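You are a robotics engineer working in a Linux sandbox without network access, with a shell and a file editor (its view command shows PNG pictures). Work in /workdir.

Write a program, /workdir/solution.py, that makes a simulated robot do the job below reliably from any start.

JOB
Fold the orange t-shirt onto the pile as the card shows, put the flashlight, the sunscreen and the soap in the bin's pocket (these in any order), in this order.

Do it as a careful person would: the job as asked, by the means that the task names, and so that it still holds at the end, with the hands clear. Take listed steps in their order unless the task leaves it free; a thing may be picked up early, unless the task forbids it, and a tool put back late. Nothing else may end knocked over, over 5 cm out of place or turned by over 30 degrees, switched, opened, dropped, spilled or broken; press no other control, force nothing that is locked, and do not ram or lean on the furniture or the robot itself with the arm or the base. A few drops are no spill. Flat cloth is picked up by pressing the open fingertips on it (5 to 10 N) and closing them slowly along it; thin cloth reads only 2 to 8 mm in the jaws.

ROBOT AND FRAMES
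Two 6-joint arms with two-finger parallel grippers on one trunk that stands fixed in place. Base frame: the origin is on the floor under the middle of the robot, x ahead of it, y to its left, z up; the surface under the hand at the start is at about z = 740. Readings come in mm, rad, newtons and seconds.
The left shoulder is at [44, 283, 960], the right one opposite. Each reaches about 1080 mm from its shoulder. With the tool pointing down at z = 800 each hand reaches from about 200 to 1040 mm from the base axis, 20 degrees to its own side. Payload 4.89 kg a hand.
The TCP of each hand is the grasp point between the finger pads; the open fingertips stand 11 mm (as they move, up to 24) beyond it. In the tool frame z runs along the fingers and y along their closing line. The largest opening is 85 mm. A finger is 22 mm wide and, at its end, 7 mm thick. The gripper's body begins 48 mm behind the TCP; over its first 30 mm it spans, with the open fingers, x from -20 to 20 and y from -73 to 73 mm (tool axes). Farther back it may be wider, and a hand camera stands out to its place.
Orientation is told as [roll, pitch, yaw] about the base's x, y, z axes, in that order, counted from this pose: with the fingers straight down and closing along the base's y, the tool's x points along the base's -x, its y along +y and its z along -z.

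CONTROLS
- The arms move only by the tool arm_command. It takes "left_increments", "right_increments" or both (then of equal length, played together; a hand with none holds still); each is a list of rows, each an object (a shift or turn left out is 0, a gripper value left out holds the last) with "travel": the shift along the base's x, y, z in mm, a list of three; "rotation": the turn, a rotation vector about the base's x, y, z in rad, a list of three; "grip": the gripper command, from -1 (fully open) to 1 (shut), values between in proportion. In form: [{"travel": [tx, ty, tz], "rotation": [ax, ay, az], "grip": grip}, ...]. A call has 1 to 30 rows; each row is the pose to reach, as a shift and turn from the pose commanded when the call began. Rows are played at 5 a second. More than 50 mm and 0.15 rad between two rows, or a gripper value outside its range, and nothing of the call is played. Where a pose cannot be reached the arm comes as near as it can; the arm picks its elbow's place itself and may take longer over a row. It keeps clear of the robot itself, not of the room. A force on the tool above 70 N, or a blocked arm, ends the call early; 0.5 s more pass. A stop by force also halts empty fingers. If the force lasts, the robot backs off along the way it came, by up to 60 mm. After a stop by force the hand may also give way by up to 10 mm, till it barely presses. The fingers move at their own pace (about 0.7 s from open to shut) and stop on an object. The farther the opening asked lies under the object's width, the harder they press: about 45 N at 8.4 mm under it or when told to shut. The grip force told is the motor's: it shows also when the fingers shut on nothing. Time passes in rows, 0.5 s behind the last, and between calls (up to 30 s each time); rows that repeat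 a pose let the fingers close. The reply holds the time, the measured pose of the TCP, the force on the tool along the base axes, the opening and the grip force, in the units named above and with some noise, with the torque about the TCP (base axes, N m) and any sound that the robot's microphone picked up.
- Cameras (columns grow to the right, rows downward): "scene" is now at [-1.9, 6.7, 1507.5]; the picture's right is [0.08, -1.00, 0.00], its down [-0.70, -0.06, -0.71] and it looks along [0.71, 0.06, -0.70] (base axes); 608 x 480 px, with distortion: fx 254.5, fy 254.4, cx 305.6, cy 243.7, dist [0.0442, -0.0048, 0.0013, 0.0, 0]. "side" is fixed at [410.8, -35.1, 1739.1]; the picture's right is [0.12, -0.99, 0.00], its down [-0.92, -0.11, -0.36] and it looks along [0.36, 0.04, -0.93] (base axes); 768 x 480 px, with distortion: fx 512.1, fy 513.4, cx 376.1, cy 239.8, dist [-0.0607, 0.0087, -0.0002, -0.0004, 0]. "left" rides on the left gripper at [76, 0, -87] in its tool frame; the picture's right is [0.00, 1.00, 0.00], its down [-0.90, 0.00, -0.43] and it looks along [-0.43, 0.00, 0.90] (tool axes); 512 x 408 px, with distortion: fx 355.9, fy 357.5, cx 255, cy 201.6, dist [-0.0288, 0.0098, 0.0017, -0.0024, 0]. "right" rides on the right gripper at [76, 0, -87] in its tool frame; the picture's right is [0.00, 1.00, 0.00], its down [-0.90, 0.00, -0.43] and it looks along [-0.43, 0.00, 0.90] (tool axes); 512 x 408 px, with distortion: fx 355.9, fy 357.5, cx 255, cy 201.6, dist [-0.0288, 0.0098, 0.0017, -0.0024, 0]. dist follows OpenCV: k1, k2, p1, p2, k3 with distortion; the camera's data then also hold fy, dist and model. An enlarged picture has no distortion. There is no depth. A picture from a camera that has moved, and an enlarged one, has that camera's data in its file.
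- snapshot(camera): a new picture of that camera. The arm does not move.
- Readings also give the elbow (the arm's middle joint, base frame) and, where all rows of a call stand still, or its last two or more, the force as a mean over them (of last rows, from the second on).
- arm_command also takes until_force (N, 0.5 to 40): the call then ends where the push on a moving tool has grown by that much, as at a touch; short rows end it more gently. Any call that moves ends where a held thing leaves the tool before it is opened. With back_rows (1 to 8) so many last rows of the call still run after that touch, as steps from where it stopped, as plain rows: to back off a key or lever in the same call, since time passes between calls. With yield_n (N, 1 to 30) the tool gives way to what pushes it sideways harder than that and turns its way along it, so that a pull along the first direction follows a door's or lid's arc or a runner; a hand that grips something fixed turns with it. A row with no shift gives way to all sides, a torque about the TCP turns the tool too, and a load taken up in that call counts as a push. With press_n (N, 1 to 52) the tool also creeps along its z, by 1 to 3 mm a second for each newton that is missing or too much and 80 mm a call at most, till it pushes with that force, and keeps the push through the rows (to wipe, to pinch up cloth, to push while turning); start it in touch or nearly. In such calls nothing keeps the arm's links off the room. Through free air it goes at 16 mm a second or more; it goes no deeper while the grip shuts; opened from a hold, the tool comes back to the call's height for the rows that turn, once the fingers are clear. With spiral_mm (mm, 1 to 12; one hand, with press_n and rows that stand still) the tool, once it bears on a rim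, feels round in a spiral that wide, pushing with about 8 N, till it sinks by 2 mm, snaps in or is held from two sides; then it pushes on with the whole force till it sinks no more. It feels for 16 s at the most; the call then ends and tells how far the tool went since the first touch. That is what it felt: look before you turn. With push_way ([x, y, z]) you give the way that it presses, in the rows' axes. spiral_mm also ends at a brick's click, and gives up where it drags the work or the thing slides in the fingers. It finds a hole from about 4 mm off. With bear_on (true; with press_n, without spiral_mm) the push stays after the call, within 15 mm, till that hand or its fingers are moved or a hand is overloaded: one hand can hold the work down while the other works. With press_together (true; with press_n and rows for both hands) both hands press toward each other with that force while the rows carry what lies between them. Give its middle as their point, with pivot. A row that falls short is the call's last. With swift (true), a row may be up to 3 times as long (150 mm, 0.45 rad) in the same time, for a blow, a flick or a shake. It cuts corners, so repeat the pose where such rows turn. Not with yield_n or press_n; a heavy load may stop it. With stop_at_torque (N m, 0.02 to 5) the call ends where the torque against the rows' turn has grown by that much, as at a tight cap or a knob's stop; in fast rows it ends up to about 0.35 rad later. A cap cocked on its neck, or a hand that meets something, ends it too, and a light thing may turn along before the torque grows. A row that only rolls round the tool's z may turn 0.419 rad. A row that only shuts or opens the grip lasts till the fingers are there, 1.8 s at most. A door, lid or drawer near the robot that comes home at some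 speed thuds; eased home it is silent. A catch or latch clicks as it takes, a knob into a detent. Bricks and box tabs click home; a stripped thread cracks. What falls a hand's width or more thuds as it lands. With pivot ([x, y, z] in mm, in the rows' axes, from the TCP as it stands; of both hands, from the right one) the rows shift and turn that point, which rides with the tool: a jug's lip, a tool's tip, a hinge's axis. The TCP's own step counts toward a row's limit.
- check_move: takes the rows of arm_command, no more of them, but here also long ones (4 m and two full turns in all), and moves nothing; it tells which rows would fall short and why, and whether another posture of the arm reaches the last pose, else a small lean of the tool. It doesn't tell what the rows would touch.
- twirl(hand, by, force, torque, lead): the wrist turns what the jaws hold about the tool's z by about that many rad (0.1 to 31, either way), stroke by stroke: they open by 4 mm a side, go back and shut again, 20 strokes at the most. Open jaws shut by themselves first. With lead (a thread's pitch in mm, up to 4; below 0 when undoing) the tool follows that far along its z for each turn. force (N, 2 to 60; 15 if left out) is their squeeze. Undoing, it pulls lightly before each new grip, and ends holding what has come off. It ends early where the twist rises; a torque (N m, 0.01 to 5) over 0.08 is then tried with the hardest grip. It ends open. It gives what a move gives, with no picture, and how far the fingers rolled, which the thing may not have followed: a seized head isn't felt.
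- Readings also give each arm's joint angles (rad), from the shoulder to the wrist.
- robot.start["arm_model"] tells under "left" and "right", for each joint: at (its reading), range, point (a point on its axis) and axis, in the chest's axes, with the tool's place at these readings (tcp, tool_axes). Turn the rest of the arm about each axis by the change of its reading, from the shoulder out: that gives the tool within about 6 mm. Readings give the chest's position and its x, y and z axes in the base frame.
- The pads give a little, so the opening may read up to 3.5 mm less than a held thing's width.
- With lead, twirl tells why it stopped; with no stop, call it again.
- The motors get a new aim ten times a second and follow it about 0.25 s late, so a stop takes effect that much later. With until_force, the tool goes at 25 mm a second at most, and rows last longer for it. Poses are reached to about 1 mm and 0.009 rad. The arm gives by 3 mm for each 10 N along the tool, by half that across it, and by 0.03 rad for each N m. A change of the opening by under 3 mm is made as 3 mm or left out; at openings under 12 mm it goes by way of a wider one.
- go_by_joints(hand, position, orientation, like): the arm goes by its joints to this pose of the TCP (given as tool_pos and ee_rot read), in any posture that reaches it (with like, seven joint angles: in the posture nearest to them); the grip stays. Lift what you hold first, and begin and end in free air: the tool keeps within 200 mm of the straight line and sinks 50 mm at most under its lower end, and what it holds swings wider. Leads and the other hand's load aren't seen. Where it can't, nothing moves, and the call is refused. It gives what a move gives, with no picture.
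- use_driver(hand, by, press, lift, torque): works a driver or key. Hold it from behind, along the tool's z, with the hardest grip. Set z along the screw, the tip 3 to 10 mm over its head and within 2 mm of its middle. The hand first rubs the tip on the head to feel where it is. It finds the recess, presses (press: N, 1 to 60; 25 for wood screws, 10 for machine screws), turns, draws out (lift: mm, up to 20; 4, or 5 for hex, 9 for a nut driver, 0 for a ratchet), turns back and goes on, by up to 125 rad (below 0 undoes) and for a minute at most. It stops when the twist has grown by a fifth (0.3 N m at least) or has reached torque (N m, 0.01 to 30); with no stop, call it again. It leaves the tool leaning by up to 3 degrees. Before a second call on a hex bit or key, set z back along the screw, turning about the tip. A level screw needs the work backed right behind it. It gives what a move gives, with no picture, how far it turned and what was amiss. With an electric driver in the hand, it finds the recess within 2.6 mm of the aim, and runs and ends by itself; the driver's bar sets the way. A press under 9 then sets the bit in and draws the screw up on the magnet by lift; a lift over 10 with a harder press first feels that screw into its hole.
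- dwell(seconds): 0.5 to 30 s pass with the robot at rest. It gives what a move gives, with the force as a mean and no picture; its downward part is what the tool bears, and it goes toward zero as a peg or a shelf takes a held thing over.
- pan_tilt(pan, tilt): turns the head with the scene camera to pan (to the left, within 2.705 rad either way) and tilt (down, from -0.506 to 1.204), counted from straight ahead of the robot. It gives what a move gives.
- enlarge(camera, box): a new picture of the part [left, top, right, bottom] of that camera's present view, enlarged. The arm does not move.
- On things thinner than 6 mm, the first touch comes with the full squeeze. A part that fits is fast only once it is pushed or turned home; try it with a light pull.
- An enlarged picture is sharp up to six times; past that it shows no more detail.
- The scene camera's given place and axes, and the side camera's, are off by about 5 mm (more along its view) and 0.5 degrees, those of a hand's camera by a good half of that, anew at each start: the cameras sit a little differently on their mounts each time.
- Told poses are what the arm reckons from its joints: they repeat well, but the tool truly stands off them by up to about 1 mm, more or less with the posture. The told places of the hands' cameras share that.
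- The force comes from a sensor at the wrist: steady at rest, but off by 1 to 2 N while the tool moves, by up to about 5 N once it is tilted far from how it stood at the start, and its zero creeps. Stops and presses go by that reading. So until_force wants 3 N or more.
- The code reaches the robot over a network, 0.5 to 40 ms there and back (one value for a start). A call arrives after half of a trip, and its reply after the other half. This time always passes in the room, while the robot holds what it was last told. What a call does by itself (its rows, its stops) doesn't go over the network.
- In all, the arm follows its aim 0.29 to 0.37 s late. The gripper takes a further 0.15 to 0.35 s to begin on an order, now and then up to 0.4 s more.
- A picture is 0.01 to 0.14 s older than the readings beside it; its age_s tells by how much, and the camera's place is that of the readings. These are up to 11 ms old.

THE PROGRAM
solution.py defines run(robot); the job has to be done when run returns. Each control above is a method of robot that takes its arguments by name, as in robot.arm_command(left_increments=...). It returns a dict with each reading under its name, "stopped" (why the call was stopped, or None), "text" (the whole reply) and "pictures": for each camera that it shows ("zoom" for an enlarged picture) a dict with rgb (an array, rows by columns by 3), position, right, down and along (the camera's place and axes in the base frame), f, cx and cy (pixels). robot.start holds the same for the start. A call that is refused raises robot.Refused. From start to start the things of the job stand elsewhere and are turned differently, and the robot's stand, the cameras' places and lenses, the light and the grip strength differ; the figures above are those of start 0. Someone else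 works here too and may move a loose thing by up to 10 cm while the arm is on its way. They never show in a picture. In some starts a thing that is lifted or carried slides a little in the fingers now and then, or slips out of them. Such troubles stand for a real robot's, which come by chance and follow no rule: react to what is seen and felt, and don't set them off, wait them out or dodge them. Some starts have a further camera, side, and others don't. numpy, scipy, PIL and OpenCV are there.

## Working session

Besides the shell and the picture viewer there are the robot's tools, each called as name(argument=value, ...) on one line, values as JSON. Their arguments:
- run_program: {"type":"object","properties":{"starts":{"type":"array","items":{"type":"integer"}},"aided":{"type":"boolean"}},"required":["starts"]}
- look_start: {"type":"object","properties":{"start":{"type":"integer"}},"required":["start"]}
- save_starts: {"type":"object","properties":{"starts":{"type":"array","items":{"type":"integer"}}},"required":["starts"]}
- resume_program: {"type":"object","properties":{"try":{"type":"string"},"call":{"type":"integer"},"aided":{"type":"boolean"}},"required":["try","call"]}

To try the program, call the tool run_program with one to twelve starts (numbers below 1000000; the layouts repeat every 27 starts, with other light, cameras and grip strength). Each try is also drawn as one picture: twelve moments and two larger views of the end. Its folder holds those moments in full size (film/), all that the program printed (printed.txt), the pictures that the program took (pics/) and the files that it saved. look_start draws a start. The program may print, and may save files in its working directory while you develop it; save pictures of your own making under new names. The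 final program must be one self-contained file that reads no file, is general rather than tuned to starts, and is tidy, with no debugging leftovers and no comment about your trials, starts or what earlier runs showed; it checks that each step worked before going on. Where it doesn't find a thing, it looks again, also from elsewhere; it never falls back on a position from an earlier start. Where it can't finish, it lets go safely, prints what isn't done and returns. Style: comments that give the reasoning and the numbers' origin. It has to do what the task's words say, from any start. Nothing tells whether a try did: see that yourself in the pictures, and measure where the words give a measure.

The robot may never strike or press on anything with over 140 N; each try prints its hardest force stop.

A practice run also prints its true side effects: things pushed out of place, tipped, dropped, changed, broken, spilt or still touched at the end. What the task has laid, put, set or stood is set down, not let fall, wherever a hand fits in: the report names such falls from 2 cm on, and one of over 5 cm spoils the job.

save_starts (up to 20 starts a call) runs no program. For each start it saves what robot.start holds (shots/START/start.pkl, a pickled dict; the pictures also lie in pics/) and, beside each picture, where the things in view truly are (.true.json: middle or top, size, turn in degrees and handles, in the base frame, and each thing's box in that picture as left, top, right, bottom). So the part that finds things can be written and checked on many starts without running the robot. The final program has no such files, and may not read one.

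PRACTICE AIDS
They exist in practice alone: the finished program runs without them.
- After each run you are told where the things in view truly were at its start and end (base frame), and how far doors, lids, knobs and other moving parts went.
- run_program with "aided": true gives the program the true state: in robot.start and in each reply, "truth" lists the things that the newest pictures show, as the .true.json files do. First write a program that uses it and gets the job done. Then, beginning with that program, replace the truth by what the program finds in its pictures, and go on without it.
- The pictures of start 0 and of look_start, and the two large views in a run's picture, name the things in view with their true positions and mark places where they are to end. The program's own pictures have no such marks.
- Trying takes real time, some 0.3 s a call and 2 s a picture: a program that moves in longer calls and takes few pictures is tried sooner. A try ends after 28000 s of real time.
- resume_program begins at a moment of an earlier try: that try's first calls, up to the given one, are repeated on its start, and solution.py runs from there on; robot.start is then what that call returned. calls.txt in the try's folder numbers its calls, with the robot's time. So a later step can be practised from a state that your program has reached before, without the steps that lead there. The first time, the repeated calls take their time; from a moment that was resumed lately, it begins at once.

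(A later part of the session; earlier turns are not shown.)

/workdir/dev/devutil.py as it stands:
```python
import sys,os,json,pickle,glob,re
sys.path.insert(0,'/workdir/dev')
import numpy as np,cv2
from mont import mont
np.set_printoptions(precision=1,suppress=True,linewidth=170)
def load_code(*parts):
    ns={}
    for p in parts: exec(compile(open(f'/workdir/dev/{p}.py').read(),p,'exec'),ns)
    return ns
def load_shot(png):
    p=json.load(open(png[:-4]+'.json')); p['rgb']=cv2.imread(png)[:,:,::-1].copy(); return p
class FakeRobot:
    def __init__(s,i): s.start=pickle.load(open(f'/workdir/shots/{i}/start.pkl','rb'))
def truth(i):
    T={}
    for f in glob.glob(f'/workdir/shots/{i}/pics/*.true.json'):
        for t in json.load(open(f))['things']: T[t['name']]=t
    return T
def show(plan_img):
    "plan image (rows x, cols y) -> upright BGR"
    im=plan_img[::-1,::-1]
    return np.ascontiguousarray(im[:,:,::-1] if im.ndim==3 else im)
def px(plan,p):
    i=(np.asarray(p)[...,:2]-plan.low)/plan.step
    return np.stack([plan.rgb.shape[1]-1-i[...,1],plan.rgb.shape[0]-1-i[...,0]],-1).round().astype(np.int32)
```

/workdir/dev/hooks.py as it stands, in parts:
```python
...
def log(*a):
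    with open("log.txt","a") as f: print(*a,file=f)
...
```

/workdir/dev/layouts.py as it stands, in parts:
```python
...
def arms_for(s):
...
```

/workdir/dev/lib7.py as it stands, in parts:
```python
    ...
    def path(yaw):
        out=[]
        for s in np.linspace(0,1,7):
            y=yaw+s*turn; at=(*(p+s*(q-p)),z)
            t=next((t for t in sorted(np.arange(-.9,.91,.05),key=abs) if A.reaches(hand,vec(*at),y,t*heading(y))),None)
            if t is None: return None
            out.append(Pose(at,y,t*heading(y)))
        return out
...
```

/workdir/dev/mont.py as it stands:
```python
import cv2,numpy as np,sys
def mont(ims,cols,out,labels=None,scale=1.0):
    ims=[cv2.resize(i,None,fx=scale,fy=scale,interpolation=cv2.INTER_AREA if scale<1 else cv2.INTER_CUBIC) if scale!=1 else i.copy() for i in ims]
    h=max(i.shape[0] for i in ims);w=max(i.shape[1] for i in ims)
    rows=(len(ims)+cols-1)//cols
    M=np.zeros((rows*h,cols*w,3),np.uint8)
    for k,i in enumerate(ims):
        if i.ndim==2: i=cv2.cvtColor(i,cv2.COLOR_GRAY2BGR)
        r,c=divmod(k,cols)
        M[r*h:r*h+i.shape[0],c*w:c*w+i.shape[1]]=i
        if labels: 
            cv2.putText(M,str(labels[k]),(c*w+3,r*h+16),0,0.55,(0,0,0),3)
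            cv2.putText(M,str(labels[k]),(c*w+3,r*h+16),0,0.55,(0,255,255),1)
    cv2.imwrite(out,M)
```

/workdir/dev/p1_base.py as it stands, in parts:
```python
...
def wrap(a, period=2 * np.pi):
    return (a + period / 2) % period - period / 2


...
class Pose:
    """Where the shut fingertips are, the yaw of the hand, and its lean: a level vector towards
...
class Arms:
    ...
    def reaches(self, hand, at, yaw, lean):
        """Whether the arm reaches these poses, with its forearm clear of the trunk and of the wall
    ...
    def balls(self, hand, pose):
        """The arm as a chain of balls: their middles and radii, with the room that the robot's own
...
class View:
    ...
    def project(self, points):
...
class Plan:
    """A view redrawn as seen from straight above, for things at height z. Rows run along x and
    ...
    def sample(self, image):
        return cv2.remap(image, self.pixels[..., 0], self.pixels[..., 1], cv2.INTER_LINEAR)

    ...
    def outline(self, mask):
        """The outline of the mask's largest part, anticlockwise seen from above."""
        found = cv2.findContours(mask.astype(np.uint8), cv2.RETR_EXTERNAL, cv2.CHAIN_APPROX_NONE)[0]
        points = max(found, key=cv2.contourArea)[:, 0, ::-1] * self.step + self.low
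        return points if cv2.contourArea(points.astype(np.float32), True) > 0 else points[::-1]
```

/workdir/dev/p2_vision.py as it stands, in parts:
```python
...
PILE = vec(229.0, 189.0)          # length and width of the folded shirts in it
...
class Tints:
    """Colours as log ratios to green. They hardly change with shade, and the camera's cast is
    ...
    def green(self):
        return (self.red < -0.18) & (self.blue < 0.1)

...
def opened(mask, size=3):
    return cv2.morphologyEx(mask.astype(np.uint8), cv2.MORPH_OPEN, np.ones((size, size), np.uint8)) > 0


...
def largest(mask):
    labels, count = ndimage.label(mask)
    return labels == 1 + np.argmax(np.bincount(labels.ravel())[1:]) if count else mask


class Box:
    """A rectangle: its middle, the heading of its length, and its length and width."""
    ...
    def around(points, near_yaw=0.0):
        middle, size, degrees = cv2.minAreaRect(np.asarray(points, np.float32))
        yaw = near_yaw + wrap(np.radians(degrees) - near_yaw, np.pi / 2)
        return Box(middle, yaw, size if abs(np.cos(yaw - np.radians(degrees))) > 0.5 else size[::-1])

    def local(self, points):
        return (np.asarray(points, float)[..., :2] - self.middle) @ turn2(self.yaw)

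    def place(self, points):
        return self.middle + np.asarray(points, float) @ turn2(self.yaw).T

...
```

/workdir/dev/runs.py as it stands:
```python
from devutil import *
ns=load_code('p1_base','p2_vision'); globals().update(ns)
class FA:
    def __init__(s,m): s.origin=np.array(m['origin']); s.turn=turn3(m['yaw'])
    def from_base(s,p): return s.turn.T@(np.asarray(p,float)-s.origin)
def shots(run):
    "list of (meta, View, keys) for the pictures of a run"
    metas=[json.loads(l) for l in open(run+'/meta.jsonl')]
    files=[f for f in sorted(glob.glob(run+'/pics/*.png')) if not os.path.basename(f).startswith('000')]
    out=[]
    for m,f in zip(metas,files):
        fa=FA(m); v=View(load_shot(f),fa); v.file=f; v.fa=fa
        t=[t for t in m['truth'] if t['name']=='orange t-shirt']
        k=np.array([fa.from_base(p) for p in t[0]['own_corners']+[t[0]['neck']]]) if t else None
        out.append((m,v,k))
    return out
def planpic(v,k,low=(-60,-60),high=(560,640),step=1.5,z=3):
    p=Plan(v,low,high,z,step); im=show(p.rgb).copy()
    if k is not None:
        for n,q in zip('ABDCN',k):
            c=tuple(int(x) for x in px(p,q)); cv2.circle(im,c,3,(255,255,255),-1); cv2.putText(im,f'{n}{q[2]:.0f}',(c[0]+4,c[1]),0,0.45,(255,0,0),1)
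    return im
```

View /workdir/view/a.png

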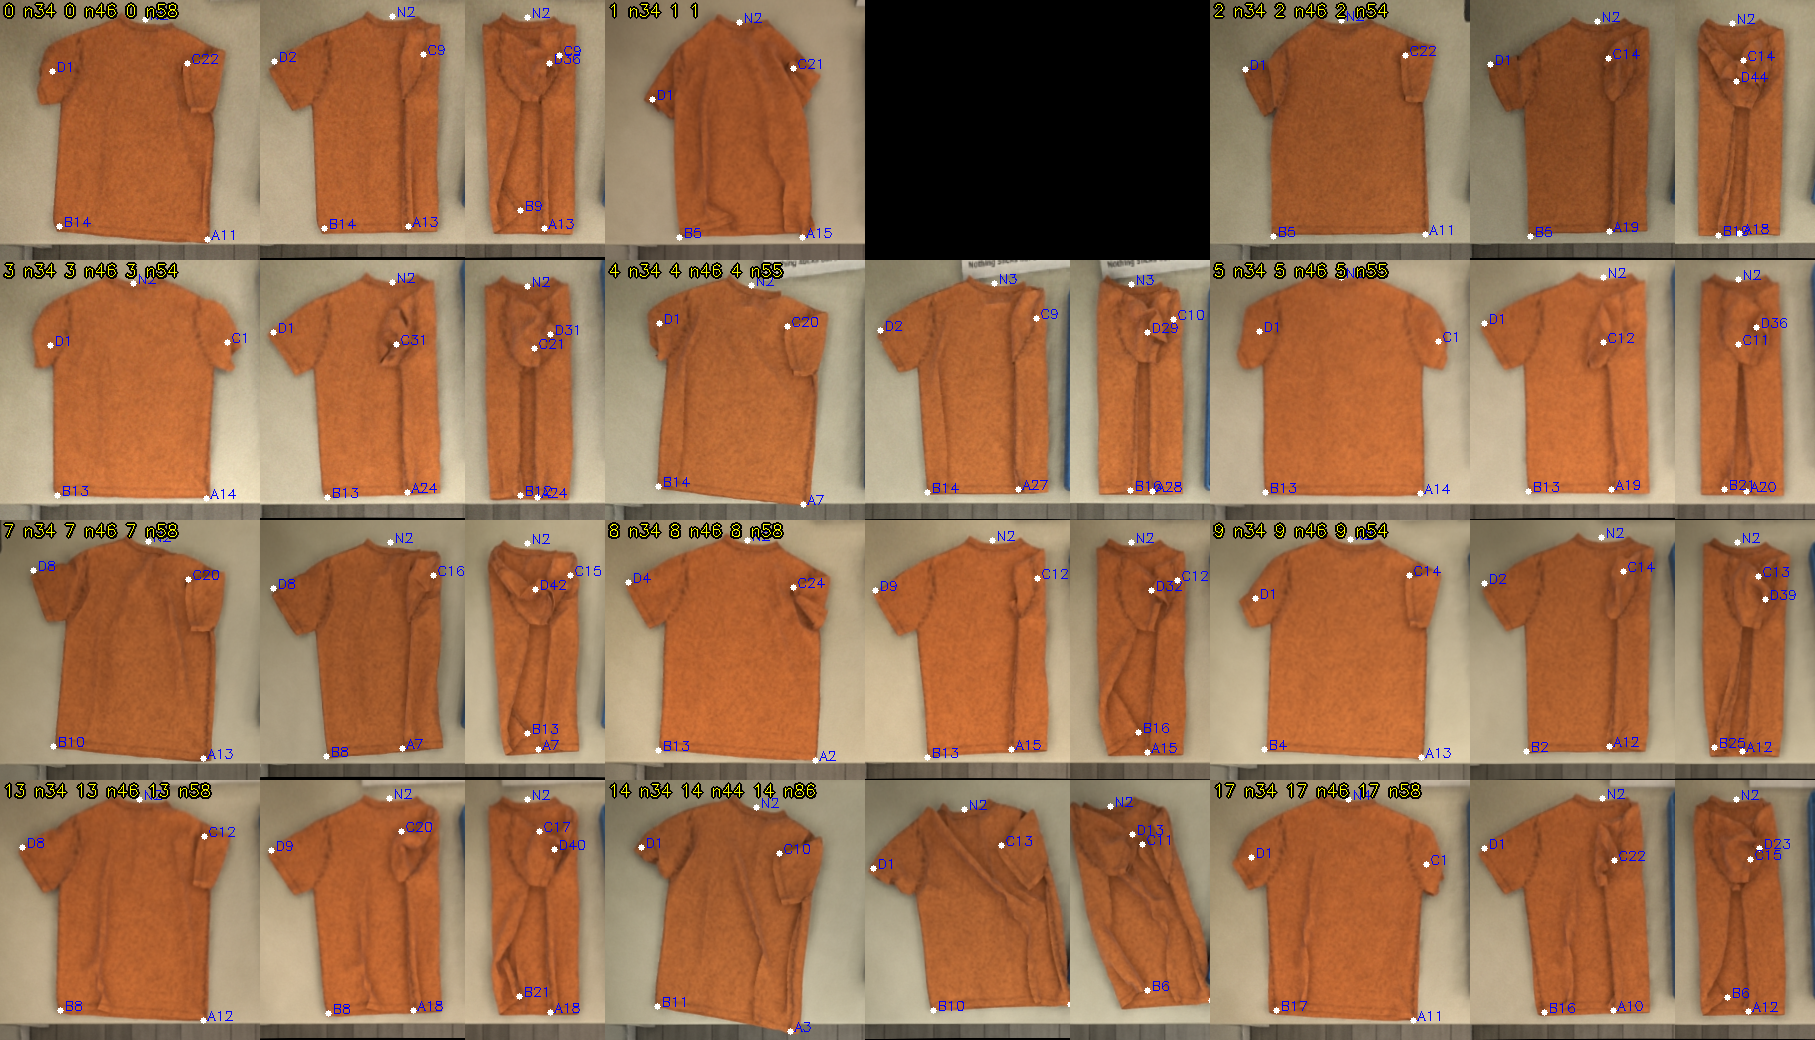

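```bash
cd /workdir/dev; cat layouts.py dry.py; grep -h "blocked" ../runs/017_start0/calls.txt ../runs/017_start2/calls.txt | cut -c1-600; python3 - <<'EOF'
import layouts,numpy as np
from devutil import *
ns=load_code('p1_base'); globals().update(ns)
np.set_printoptions(precision=0,suppress=True)
for s,at,yaw,lean in((0,(318,85,35),-1.6,(0.6,0.77)),(2,(320,87,35),-1.6,(0.6,0.77)),(17,(256,82,24),-1.6,(0.4,0.77)),(17,(295,87,27),-1.6,(0.55,0.77)),(13,(293,94,27),-1.6,(0.55,0.77))):
    A,b,T=layouts.arms_for(s)
    p=Pose(at,yaw,lean); c,r=A.balls('right',p)
    print(s,'elbow',c[17],'end',c[26],'bend',c[35],'wrist',c[44],'bin',b.middle, A.reaches('right',p.at,p.yaw,p.lean))
EOF
```

```text
from runs import *
def layout(s):
    T=truth(s); p=T["bin's pocket"]; ty=np.radians(-45) if s%27==10 else 0.
    by=wrap(np.radians(p['yaw'])-ty,np.pi)+ty
    mid=vec(*p['top'][:2])+148*heading(by)
    box=Box(mid,by,BIN)
    return T,box,ty
def arms_for(s):
    T,box,ty=layout(s)
    r=FakeRobot(s); A=Arms(r)
    view=View(r.start['pictures']['scene'],A)
    pile=Box.around(find_pile(view,(-200,-1200),(1300,1200))).middle
    yaw,gap,_=find_edge(view,pile,angle(pile)+np.radians(np.arange(-40,40,1.0)),np.arange(220,450,3.0),(-250,450))
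    _,right,_=find_edge(view,pile,[yaw+np.pi/2],np.arange(250,600,3.0),(-250,250))
    gap-=22
    o=pile-gap*heading(ty); n=perp(heading(ty)); o2=o+n*np.max((box.corners-o)@n)
    A.set_frame((*o2,740),ty); A.wall=TABLE_WIDTH-right-(o2-o)@n
    return A,Box((box.middle-o2)@turn2(ty),box.yaw-ty,BIN),T
if __name__=='__main__':
  for s in range(27):
    A,b,T=arms_for(s)
    print(s,'feet',A.foot['left'][:2].round(),A.foot['right'][:2].round(),'wall',round(A.wall),'bin',b.middle.round(),round(np.degrees(b.yaw)),'heap',A.from_base(T['orange t-shirt']['centre'])[:2].round())
"kinematic dry run of solution.py with a fake robot: catches plain coding errors"
import sys,os,pickle,json,glob,numpy as np,cv2
from scipy.spatial.transform import Rotation as R
class Refused(Exception): pass
class Robot:
    Refused=Refused
    def __init__(s,i,pics):
        s.start=pickle.load(open(f'/workdir/shots/{i}/start.pkl','rb')); s.st={k:v for k,v in s.start.items() if k!='pictures'}; s.st.update(text='',stopped=None); s.pics=pics; s.n=0
    def rep(s,**k): return {**s.st,'pictures':{},**k}
    def arm_command(s,until_force=None,swift=False,**k):
        for h in ('left','right'):
            rows=k.get(h+'_increments')
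            if not rows: continue
            assert len(rows)<=30
            last=np.zeros(3); lr=R.identity()
            for r in rows:
                t=np.array(r['travel']); q=R.from_rotvec(r['rotation']); m=3 if swift else 1
                assert np.linalg.norm(t-last)<=50*m and (q*lr.inv()).magnitude()<=0.15*m,('row too long',t-last,(q*lr.inv()).magnitude())
                last,lr=t,q
                if 'grip' in r: s.st[h+'_grip_width']=max(4.,42.5*(1-r['grip']))
            s.st[h+'_tool_pos']=(np.array(s.st[h+'_tool_pos'])+last*(0.5 if until_force else 1)).tolist()
            s.st[h+'_ee_rot']=(lr*R.from_euler('xyz',s.st[h+'_ee_rot'])).as_euler('xyz').tolist()
        s.st['t']+=0.5+0.2*len(rows or k.get('left_increments'))
        return s.rep(stopped='as much as was asked' if until_force else None)
    def pan_tilt(s,**k): return s.rep()
    def dwell(s,**k): return s.rep()
    def snapshot(s,camera): return s.rep(pictures={camera:s.start['pictures'][camera]})
    def enlarge(s,camera,box): return s.rep(pictures={'zoom':s.start['pictures'][camera]})
def load():
    os.makedirs('/tmp/dry_start0',exist_ok=True); os.chdir('/tmp/dry_start0'); open('log.txt','w').close()
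    ns={}; exec(compile(open('/workdir/solution.py').read(),'solution.py','exec'),ns); return ns
0 elbow [-143. -409.  210.] end [ 191. -235.  104.] bend [ 130. -116.  104.] wrist [183. -89. 184.] bin [ 239. -165.] False
2 elbow [-168. -371.  234.] end [ 177. -234.  105.] bend [ 127. -110.  105.] wrist [185. -87. 184.] bin [ 246. -171.] False
17 elbow [-148. -432.  269.] end [ 168. -250.  125.] bend [ 101. -133.  125.] wrist [162. -98. 196.] bin [ 249. -139.] True
17 elbow [-148. -429.  184.] end [ 184. -236.  104.] bend [ 116. -120.  104.] wrist [170. -89. 183.] bin [ 249. -139.] False
13 elbow [-154. -427.  160.] end [ 182. -228.  104.] bend [ 114. -113.  104.] wrist [168. -82. 183.] bin [ 231. -159.] False
```

```bash
cd /workdir/dev; grep -v TRUTH ../runs/017_start14/log.txt | sed -n '/look<spread/,/look<fold_sides/p' | cut -c1-200 | head -24; cat ../runs/017_start14/printed.txt | head; grep -h "  body" ../runs/017_start*/log.txt | cut -c1-120 | awk 'NR<60' | grep -v "area 2[0-9][0-9][0-9][0-9]\.\|area 3[0-9][0-9][0-9][0-9]\."
```

```text
[34] snap picture<look<spread real=750 t=77.8
  body [  9.2 284.1] -0.17 fit15 0.98 fit30 1.00 kept 1.00 print False area 128772.0
[35] arm_ travel<travel<pinch real=755 t=80.3 L[288. 110.  12.] y-0.2 l0.00 F[0.  0.  0.1] w30.4
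[36] arm_ touch<pinch<turn_in real=767 t=81.6 L[288. 110.   4.] y-0.2 l0.00 F[-0.3 -0.1  1.9] w30.4 STOP touch
[37] arm_ pinch<turn_in<fold_side real=782 t=83.0 L[288. 111.   4.] y-0.2 l0.01 F[-0.4  0.2  2.8] w3.5
[38] arm_ carry<turn_in<fold_side real=805 t=85.3 L[306. 172.  12.] y-0.2 l0.01 F[-0.5 -0.7  2.4] w3.5
[39] arm_ let_go<turn_in<fold_side real=823 t=87.5 L[308. 179.  55.] y-0.2 l0.01 F[-0.4  0.3 -0.2] w50.8
[40] arm_ travel<travel<slide real=826 t=89.2 L[197. 216.   8.] y-0.2 l0.00 F[-0.1 -0.7 -0.1] w85.1
[41] arm_ touch<slide<fold_sides real=835 t=91.0 L[198. 216. -11.] y-0.2 l0.00 F[-0.7  0.2  1.8] w85.1 STOP touch
[42] arm_ slide<fold_sides<main real=861 t=94.0 L[221.  94.  27.] y0.0 l0.01 F[-0.   0.2 -0.7] w85.1
[43] arm_ travel<travel<look real=864 t=96.0 L[ 65. 190. 513.] y0.0 l0.06 F[-0.2 -0.2 -0.4] w85.1
[44] snap picture<look<fold_sides real=866 t=96.0
  body [ 13.6 259.8] -0.07 fit15 1.00 fit30 1.00 kept 1.00 print False area 137136.0
  body [ 22.9 133.6] 0.02 fit15 1.00 fit30 1.00 kept 1.00 print False area 112580.0
  body [ 18.5 224. ] 0.04 fit15 0.72 fit30 0.82 kept 0.92 print False area 115528.0
  body [ 13.8 257.8] -0.04 fit15 1.00 fit30 1.00 kept 1.00 print False area 138176.0
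  body [ 20.4 124.7] 0.04 fit15 1.00 fit30 1.00 kept 1.00 print False area 111160.0
  body [  9.2 284.1] -0.17 fit15 0.98 fit30 1.00 kept 1.00 print False area 128772.0
  body [20.4 70.6] 0.29 fit15 0.51 fit30 0.84 kept 0.68 print False area 117776.0
  body [ 14.5 255.1] -0.03 fit15 1.00 fit30 1.00 kept 1.00 print False area 141372.0
  body [ 20.8 129.1] 0.03 fit15 0.97 fit30 1.00 kept 1.00 print False area 107328.0
  body [ 19.3 238.4] 0.02 fit15 1.00 fit30 1.00 kept 1.00 print False area 132972.0
  body [ 21.7 134. ] 0.01 fit15 0.99 fit30 1.00 kept 0.97 print False area 106876.0
  body [ 15.6 255.3] -0.02 fit15 1.00 fit30 1.00 kept 1.00 print False area 145096.0
  body [ 18.8 127.1] 0.03 fit15 1.00 fit30 1.00 kept 1.00 print False area 111760.0
  body [ 12.7 265.3] -0.1 fit15 0.96 fit30 1.00 kept 0.89 print False area 132712.0
  body [ 20.8 123.7] 0.04 fit15 0.93 fit30 1.00 kept 0.84 print False area 112884.0
  body [ 19.7 255.3] -0.01 fit15 1.00 fit30 1.00 kept 1.00 print False area 147232.0
  body [ 22.  132.5] 0.01 fit15 1.00 fit30 1.00 kept 1.00 print False area 111340.0
  body [ 16.6 254.4] -0.07 fit15 0.93 fit30 1.00 kept 0.84 print False area 133456.0
  body [ 21.9 121.2] 0.05 fit15 0.85 fit30 0.96 kept 0.63 print False area 106240.0
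  body [ 16.  257.3] -0.07 fit15 1.00 fit30 1.00 kept 1.00 print False area 138300.0
  body [ 20.6 123.4] 0.04 fit15 0.99 fit30 1.00 kept 0.97 print False area 112220.0
  body [ 18.5 253.4] -0.05 fit15 1.00 fit30 1.00 kept 1.00 print False area 137968.0
  body [ 23.5 133.8] -0.0 fit15 1.00 fit30 1.00 kept 1.00 print False area 110676.0
```

```bash
cd /workdir/dev; cat > ev.py <<'EOF'
"final state in the top green shirt's frame, from the truth, with a stereo height map"
import sys
from runs import *
np.set_printoptions(precision=0,suppress=True,linewidth=200)
def pile_of(S):
    for m,v,k in S[::-1]:
        g=sorted([t for t in m['truth'] if 'green' in t['name']],key=lambda t:t['centre'][2])
        if g and g[-1]['centre'][2]>765: 
            t=g[-1]; return Box(v.fa.from_base(t['centre'])[:2],wrap(np.radians(t['yaw']+90)-m['yaw'],np.pi),PILE)
def heights(views,box,zs=np.arange(36,110,1.5),step=2.0):
    u,w=np.meshgrid(np.arange(140,-140,-step),np.arange(125,-125,-step),indexing='ij'); xy=box.place(np.stack([u,w],-1))
    G=[]
    for v in views:
        g=np.log(v.rgb[...,:2].mean(-1).astype(np.float32)+4); G.append(cv2.GaussianBlur(g,(0,0),0.8)-cv2.GaussianBlur(g,(0,0),6))
    O=[Tints(v.rgb) for v in views]; O=[(~(t.green|t.bin_blue)).astype(np.float32) for t in O]
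    sc=[];oo=[]
    bl=lambda a:cv2.GaussianBlur(a,(0,0),3.0)
    for z in zs:
        P=[v.project(np.dstack([xy,np.full(u.shape,z)])).astype(np.float32) for v in views]
        I=[cv2.remap(g,p[...,0],p[...,1],cv2.INTER_LINEAR) for g,p in zip(G,P)]
        oo.append(np.min([cv2.remap(o,p[...,0],p[...,1],cv2.INTER_LINEAR) for o,p in zip(O,P)],0))
        s=0;n=0
        for a,b in itertools.combinations(I,2):
            s=s+bl(a*b)/np.sqrt(bl(a*a)*bl(b*b)+1e-9); n+=1
        sc.append(cv2.GaussianBlur(s/n,(0,0),1.5))
    sc=np.array(sc); k=sc.argmax(0); h=zs[k]; ok=(np.take_along_axis(np.array(oo),k[None],0)[0]>0.5)&(sc.max(0)>0.45)
    return h,ok,u,w
def ev(run,starts):
    ims=[];lab=[]
    for s in starts:
        S=shots(f'/workdir/runs/{run}_start{s}'); pile=pile_of(S)
        X=[x for x in S if 'stereo' in x[0]['who']]
        if not X: continue
        m,v,k=X[-1]; o=[t for t in m['truth'] if 'orange' in t['name']][0]
        print(s,'corners',pile.local([v.fa.from_base(p) for p in o['corners']]).round().tolist(),'neck',pile.local(k[4]),'top',o['top_z']-786)
        h,ok,u,w=heights([x[1] for x in X],pile)
        inside=ok&(abs(u)<100)&(abs(w)<82)
        print('   heights 10/50/90/99',np.percentile(h[inside]-46,(10,50,90,99)),round(inside.sum()/((abs(u)<100)&(abs(w)<82)).sum(),2))
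        im=cv2.applyColorMap(np.clip((h-46)*5,0,255).astype(np.uint8),cv2.COLORMAP_JET)*ok[...,None]
        v=[x for x in S if 'square_up' in x[0]['who']][-1][1]
        p=v.project(np.dstack([pile.place(np.stack([u,w],-1)),np.full(u.shape,62.)])).astype(np.float32)
        pic=cv2.remap(v.rgb[:,:,::-1],p[...,0],p[...,1],cv2.INTER_LINEAR)
        for a in (im,pic):
            a=cv2.resize(a.astype(np.uint8),None,fx=2,fy=2); cv2.rectangle(a,(125-94,140-114),(125+94,140+114),(255,255,255),1); ims.append(a); lab.append(str(s))
    mont(ims,6,'/workdir/view/a.png',lab,1.0)
if __name__=='__main__': ev(sys.argv[1],*[eval(a) for a in sys.argv[2:]])
EOF
python3 ev.py 017 "[0,2,3,13,17]"
```

```text
0 corners [[116.0, -83.0], [111.0, 75.0], [-88.0, 70.0], [-62.0, -90.0]] neck [42. -0.] top 84.0
   heights 10/50/90/99 [ 5. 12. 32. 43.] 0.53
2 corners [[142.0, -74.0], [132.0, 79.0], [-82.0, 83.0], [-67.0, -96.0]] neck [ 97. -15.] top 37.0
   heights 10/50/90/99 [11. 23. 32. 35.] 0.83
3 corners [[-78.0, -87.0], [137.0, -65.0], [131.0, 83.0], [-88.0, 86.0]] neck [92.  9.] top 34.0
   heights 10/50/90/99 [16. 26. 35. 52.] 0.82
13 corners [[-76.0, -71.0], [113.0, -78.0], [131.0, 86.0], [-87.0, 105.0]] neck [91. -7.] top 44.0
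   heights 10/50/90/99 [11. 24. 35. 44.] 0.7
17 corners [[-51.0, -94.0], [130.0, -64.0], [121.0, 92.0], [-100.0, 71.0]] neck [ 57. -39.] top 54.0
   heights 10/50/90/99 [11. 22. 40. 58.] 0.6
```

View /workdir/view/a.png

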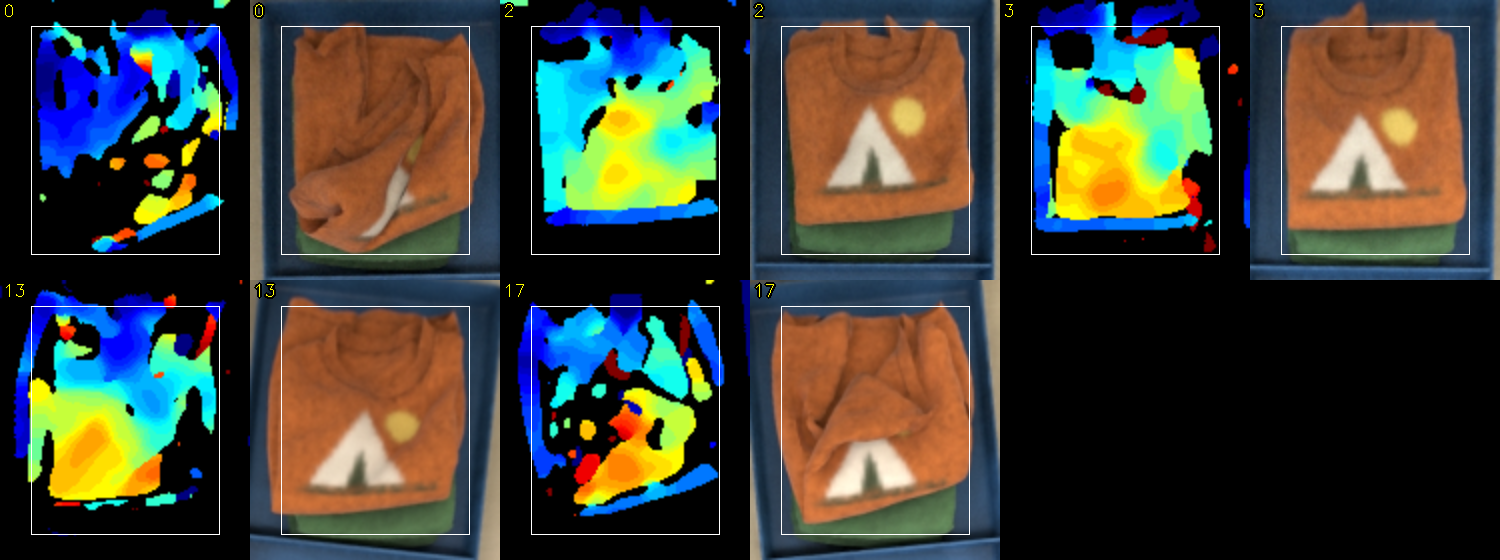

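```bash
cd /workdir/dev; python3 - <<'EOF'
from ev import *
np.set_printoptions(precision=1,suppress=True)
R={}
for run in sorted(glob.glob('/workdir/runs/01[47]_start*')):
    if not os.path.exists(run+'/meta.jsonl'): continue
    S=shots(run)
    for i,(m,v,k) in enumerate(S):
        g=sorted([t for t in m['truth'] if 'green' in t['name']],key=lambda t:t['centre'][2])
        if len(g)==2 and m['who'][1:3]==['look','lay_on_pile'] or (len(g)==2 and i==1):
            B=[Box(v.fa.from_base(t['centre'])[:2],wrap(np.radians(t['yaw']+90)-m['yaw'],np.pi),PILE) for t in g]
            if i>1 and Tints(v.rgb).green.sum()<6000: continue
            out=[]
            for z in (23,):
                plan=Plan(v,(0,-450),(600,150),z); mask=largest(opened(plan.sample(Tints(v.rgb).green.astype(np.float32))>0.5,5)); o=plan.outline(mask)
                b=Box.around(o,B[1].yaw)
                # sides by line fits
                loc=b.local(o); ys=[]
                for sgn in (1,-1):
                    sel=(abs(loc[:,0])<70)&(sgn*loc[:,1]>60); ys.append(np.polyfit(loc[sel,0],loc[sel,1],1)[0])
                e=[*B[1].local(b.middle),np.degrees(b.yaw-B[1].yaw),np.degrees(b.yaw+np.mean(ys)-B[1].yaw),*b.size,*B[1].local(B[0].middle),np.degrees(B[0].yaw-B[1].yaw)]
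                R.setdefault(m['cam']+m['who'][1],[]).append(e)
for k,e in R.items():
    e=np.array(e); print(k,len(e),'mean',e.mean(0),'sd',e.std(0),'max',abs(e).max(0))
EOF
```

```text
leftlook 15 mean [ -4.2  -0.2   0.3   0.1 234.8 187.4  -0.1   3.6  -2.5] sd [1.9 2.7 0.8 0.4 2.7 2.  1.3 4.6 0.5] max [  7.4   5.    1.6   0.7 240.7 191.4   2.    9.2   3. ]
```

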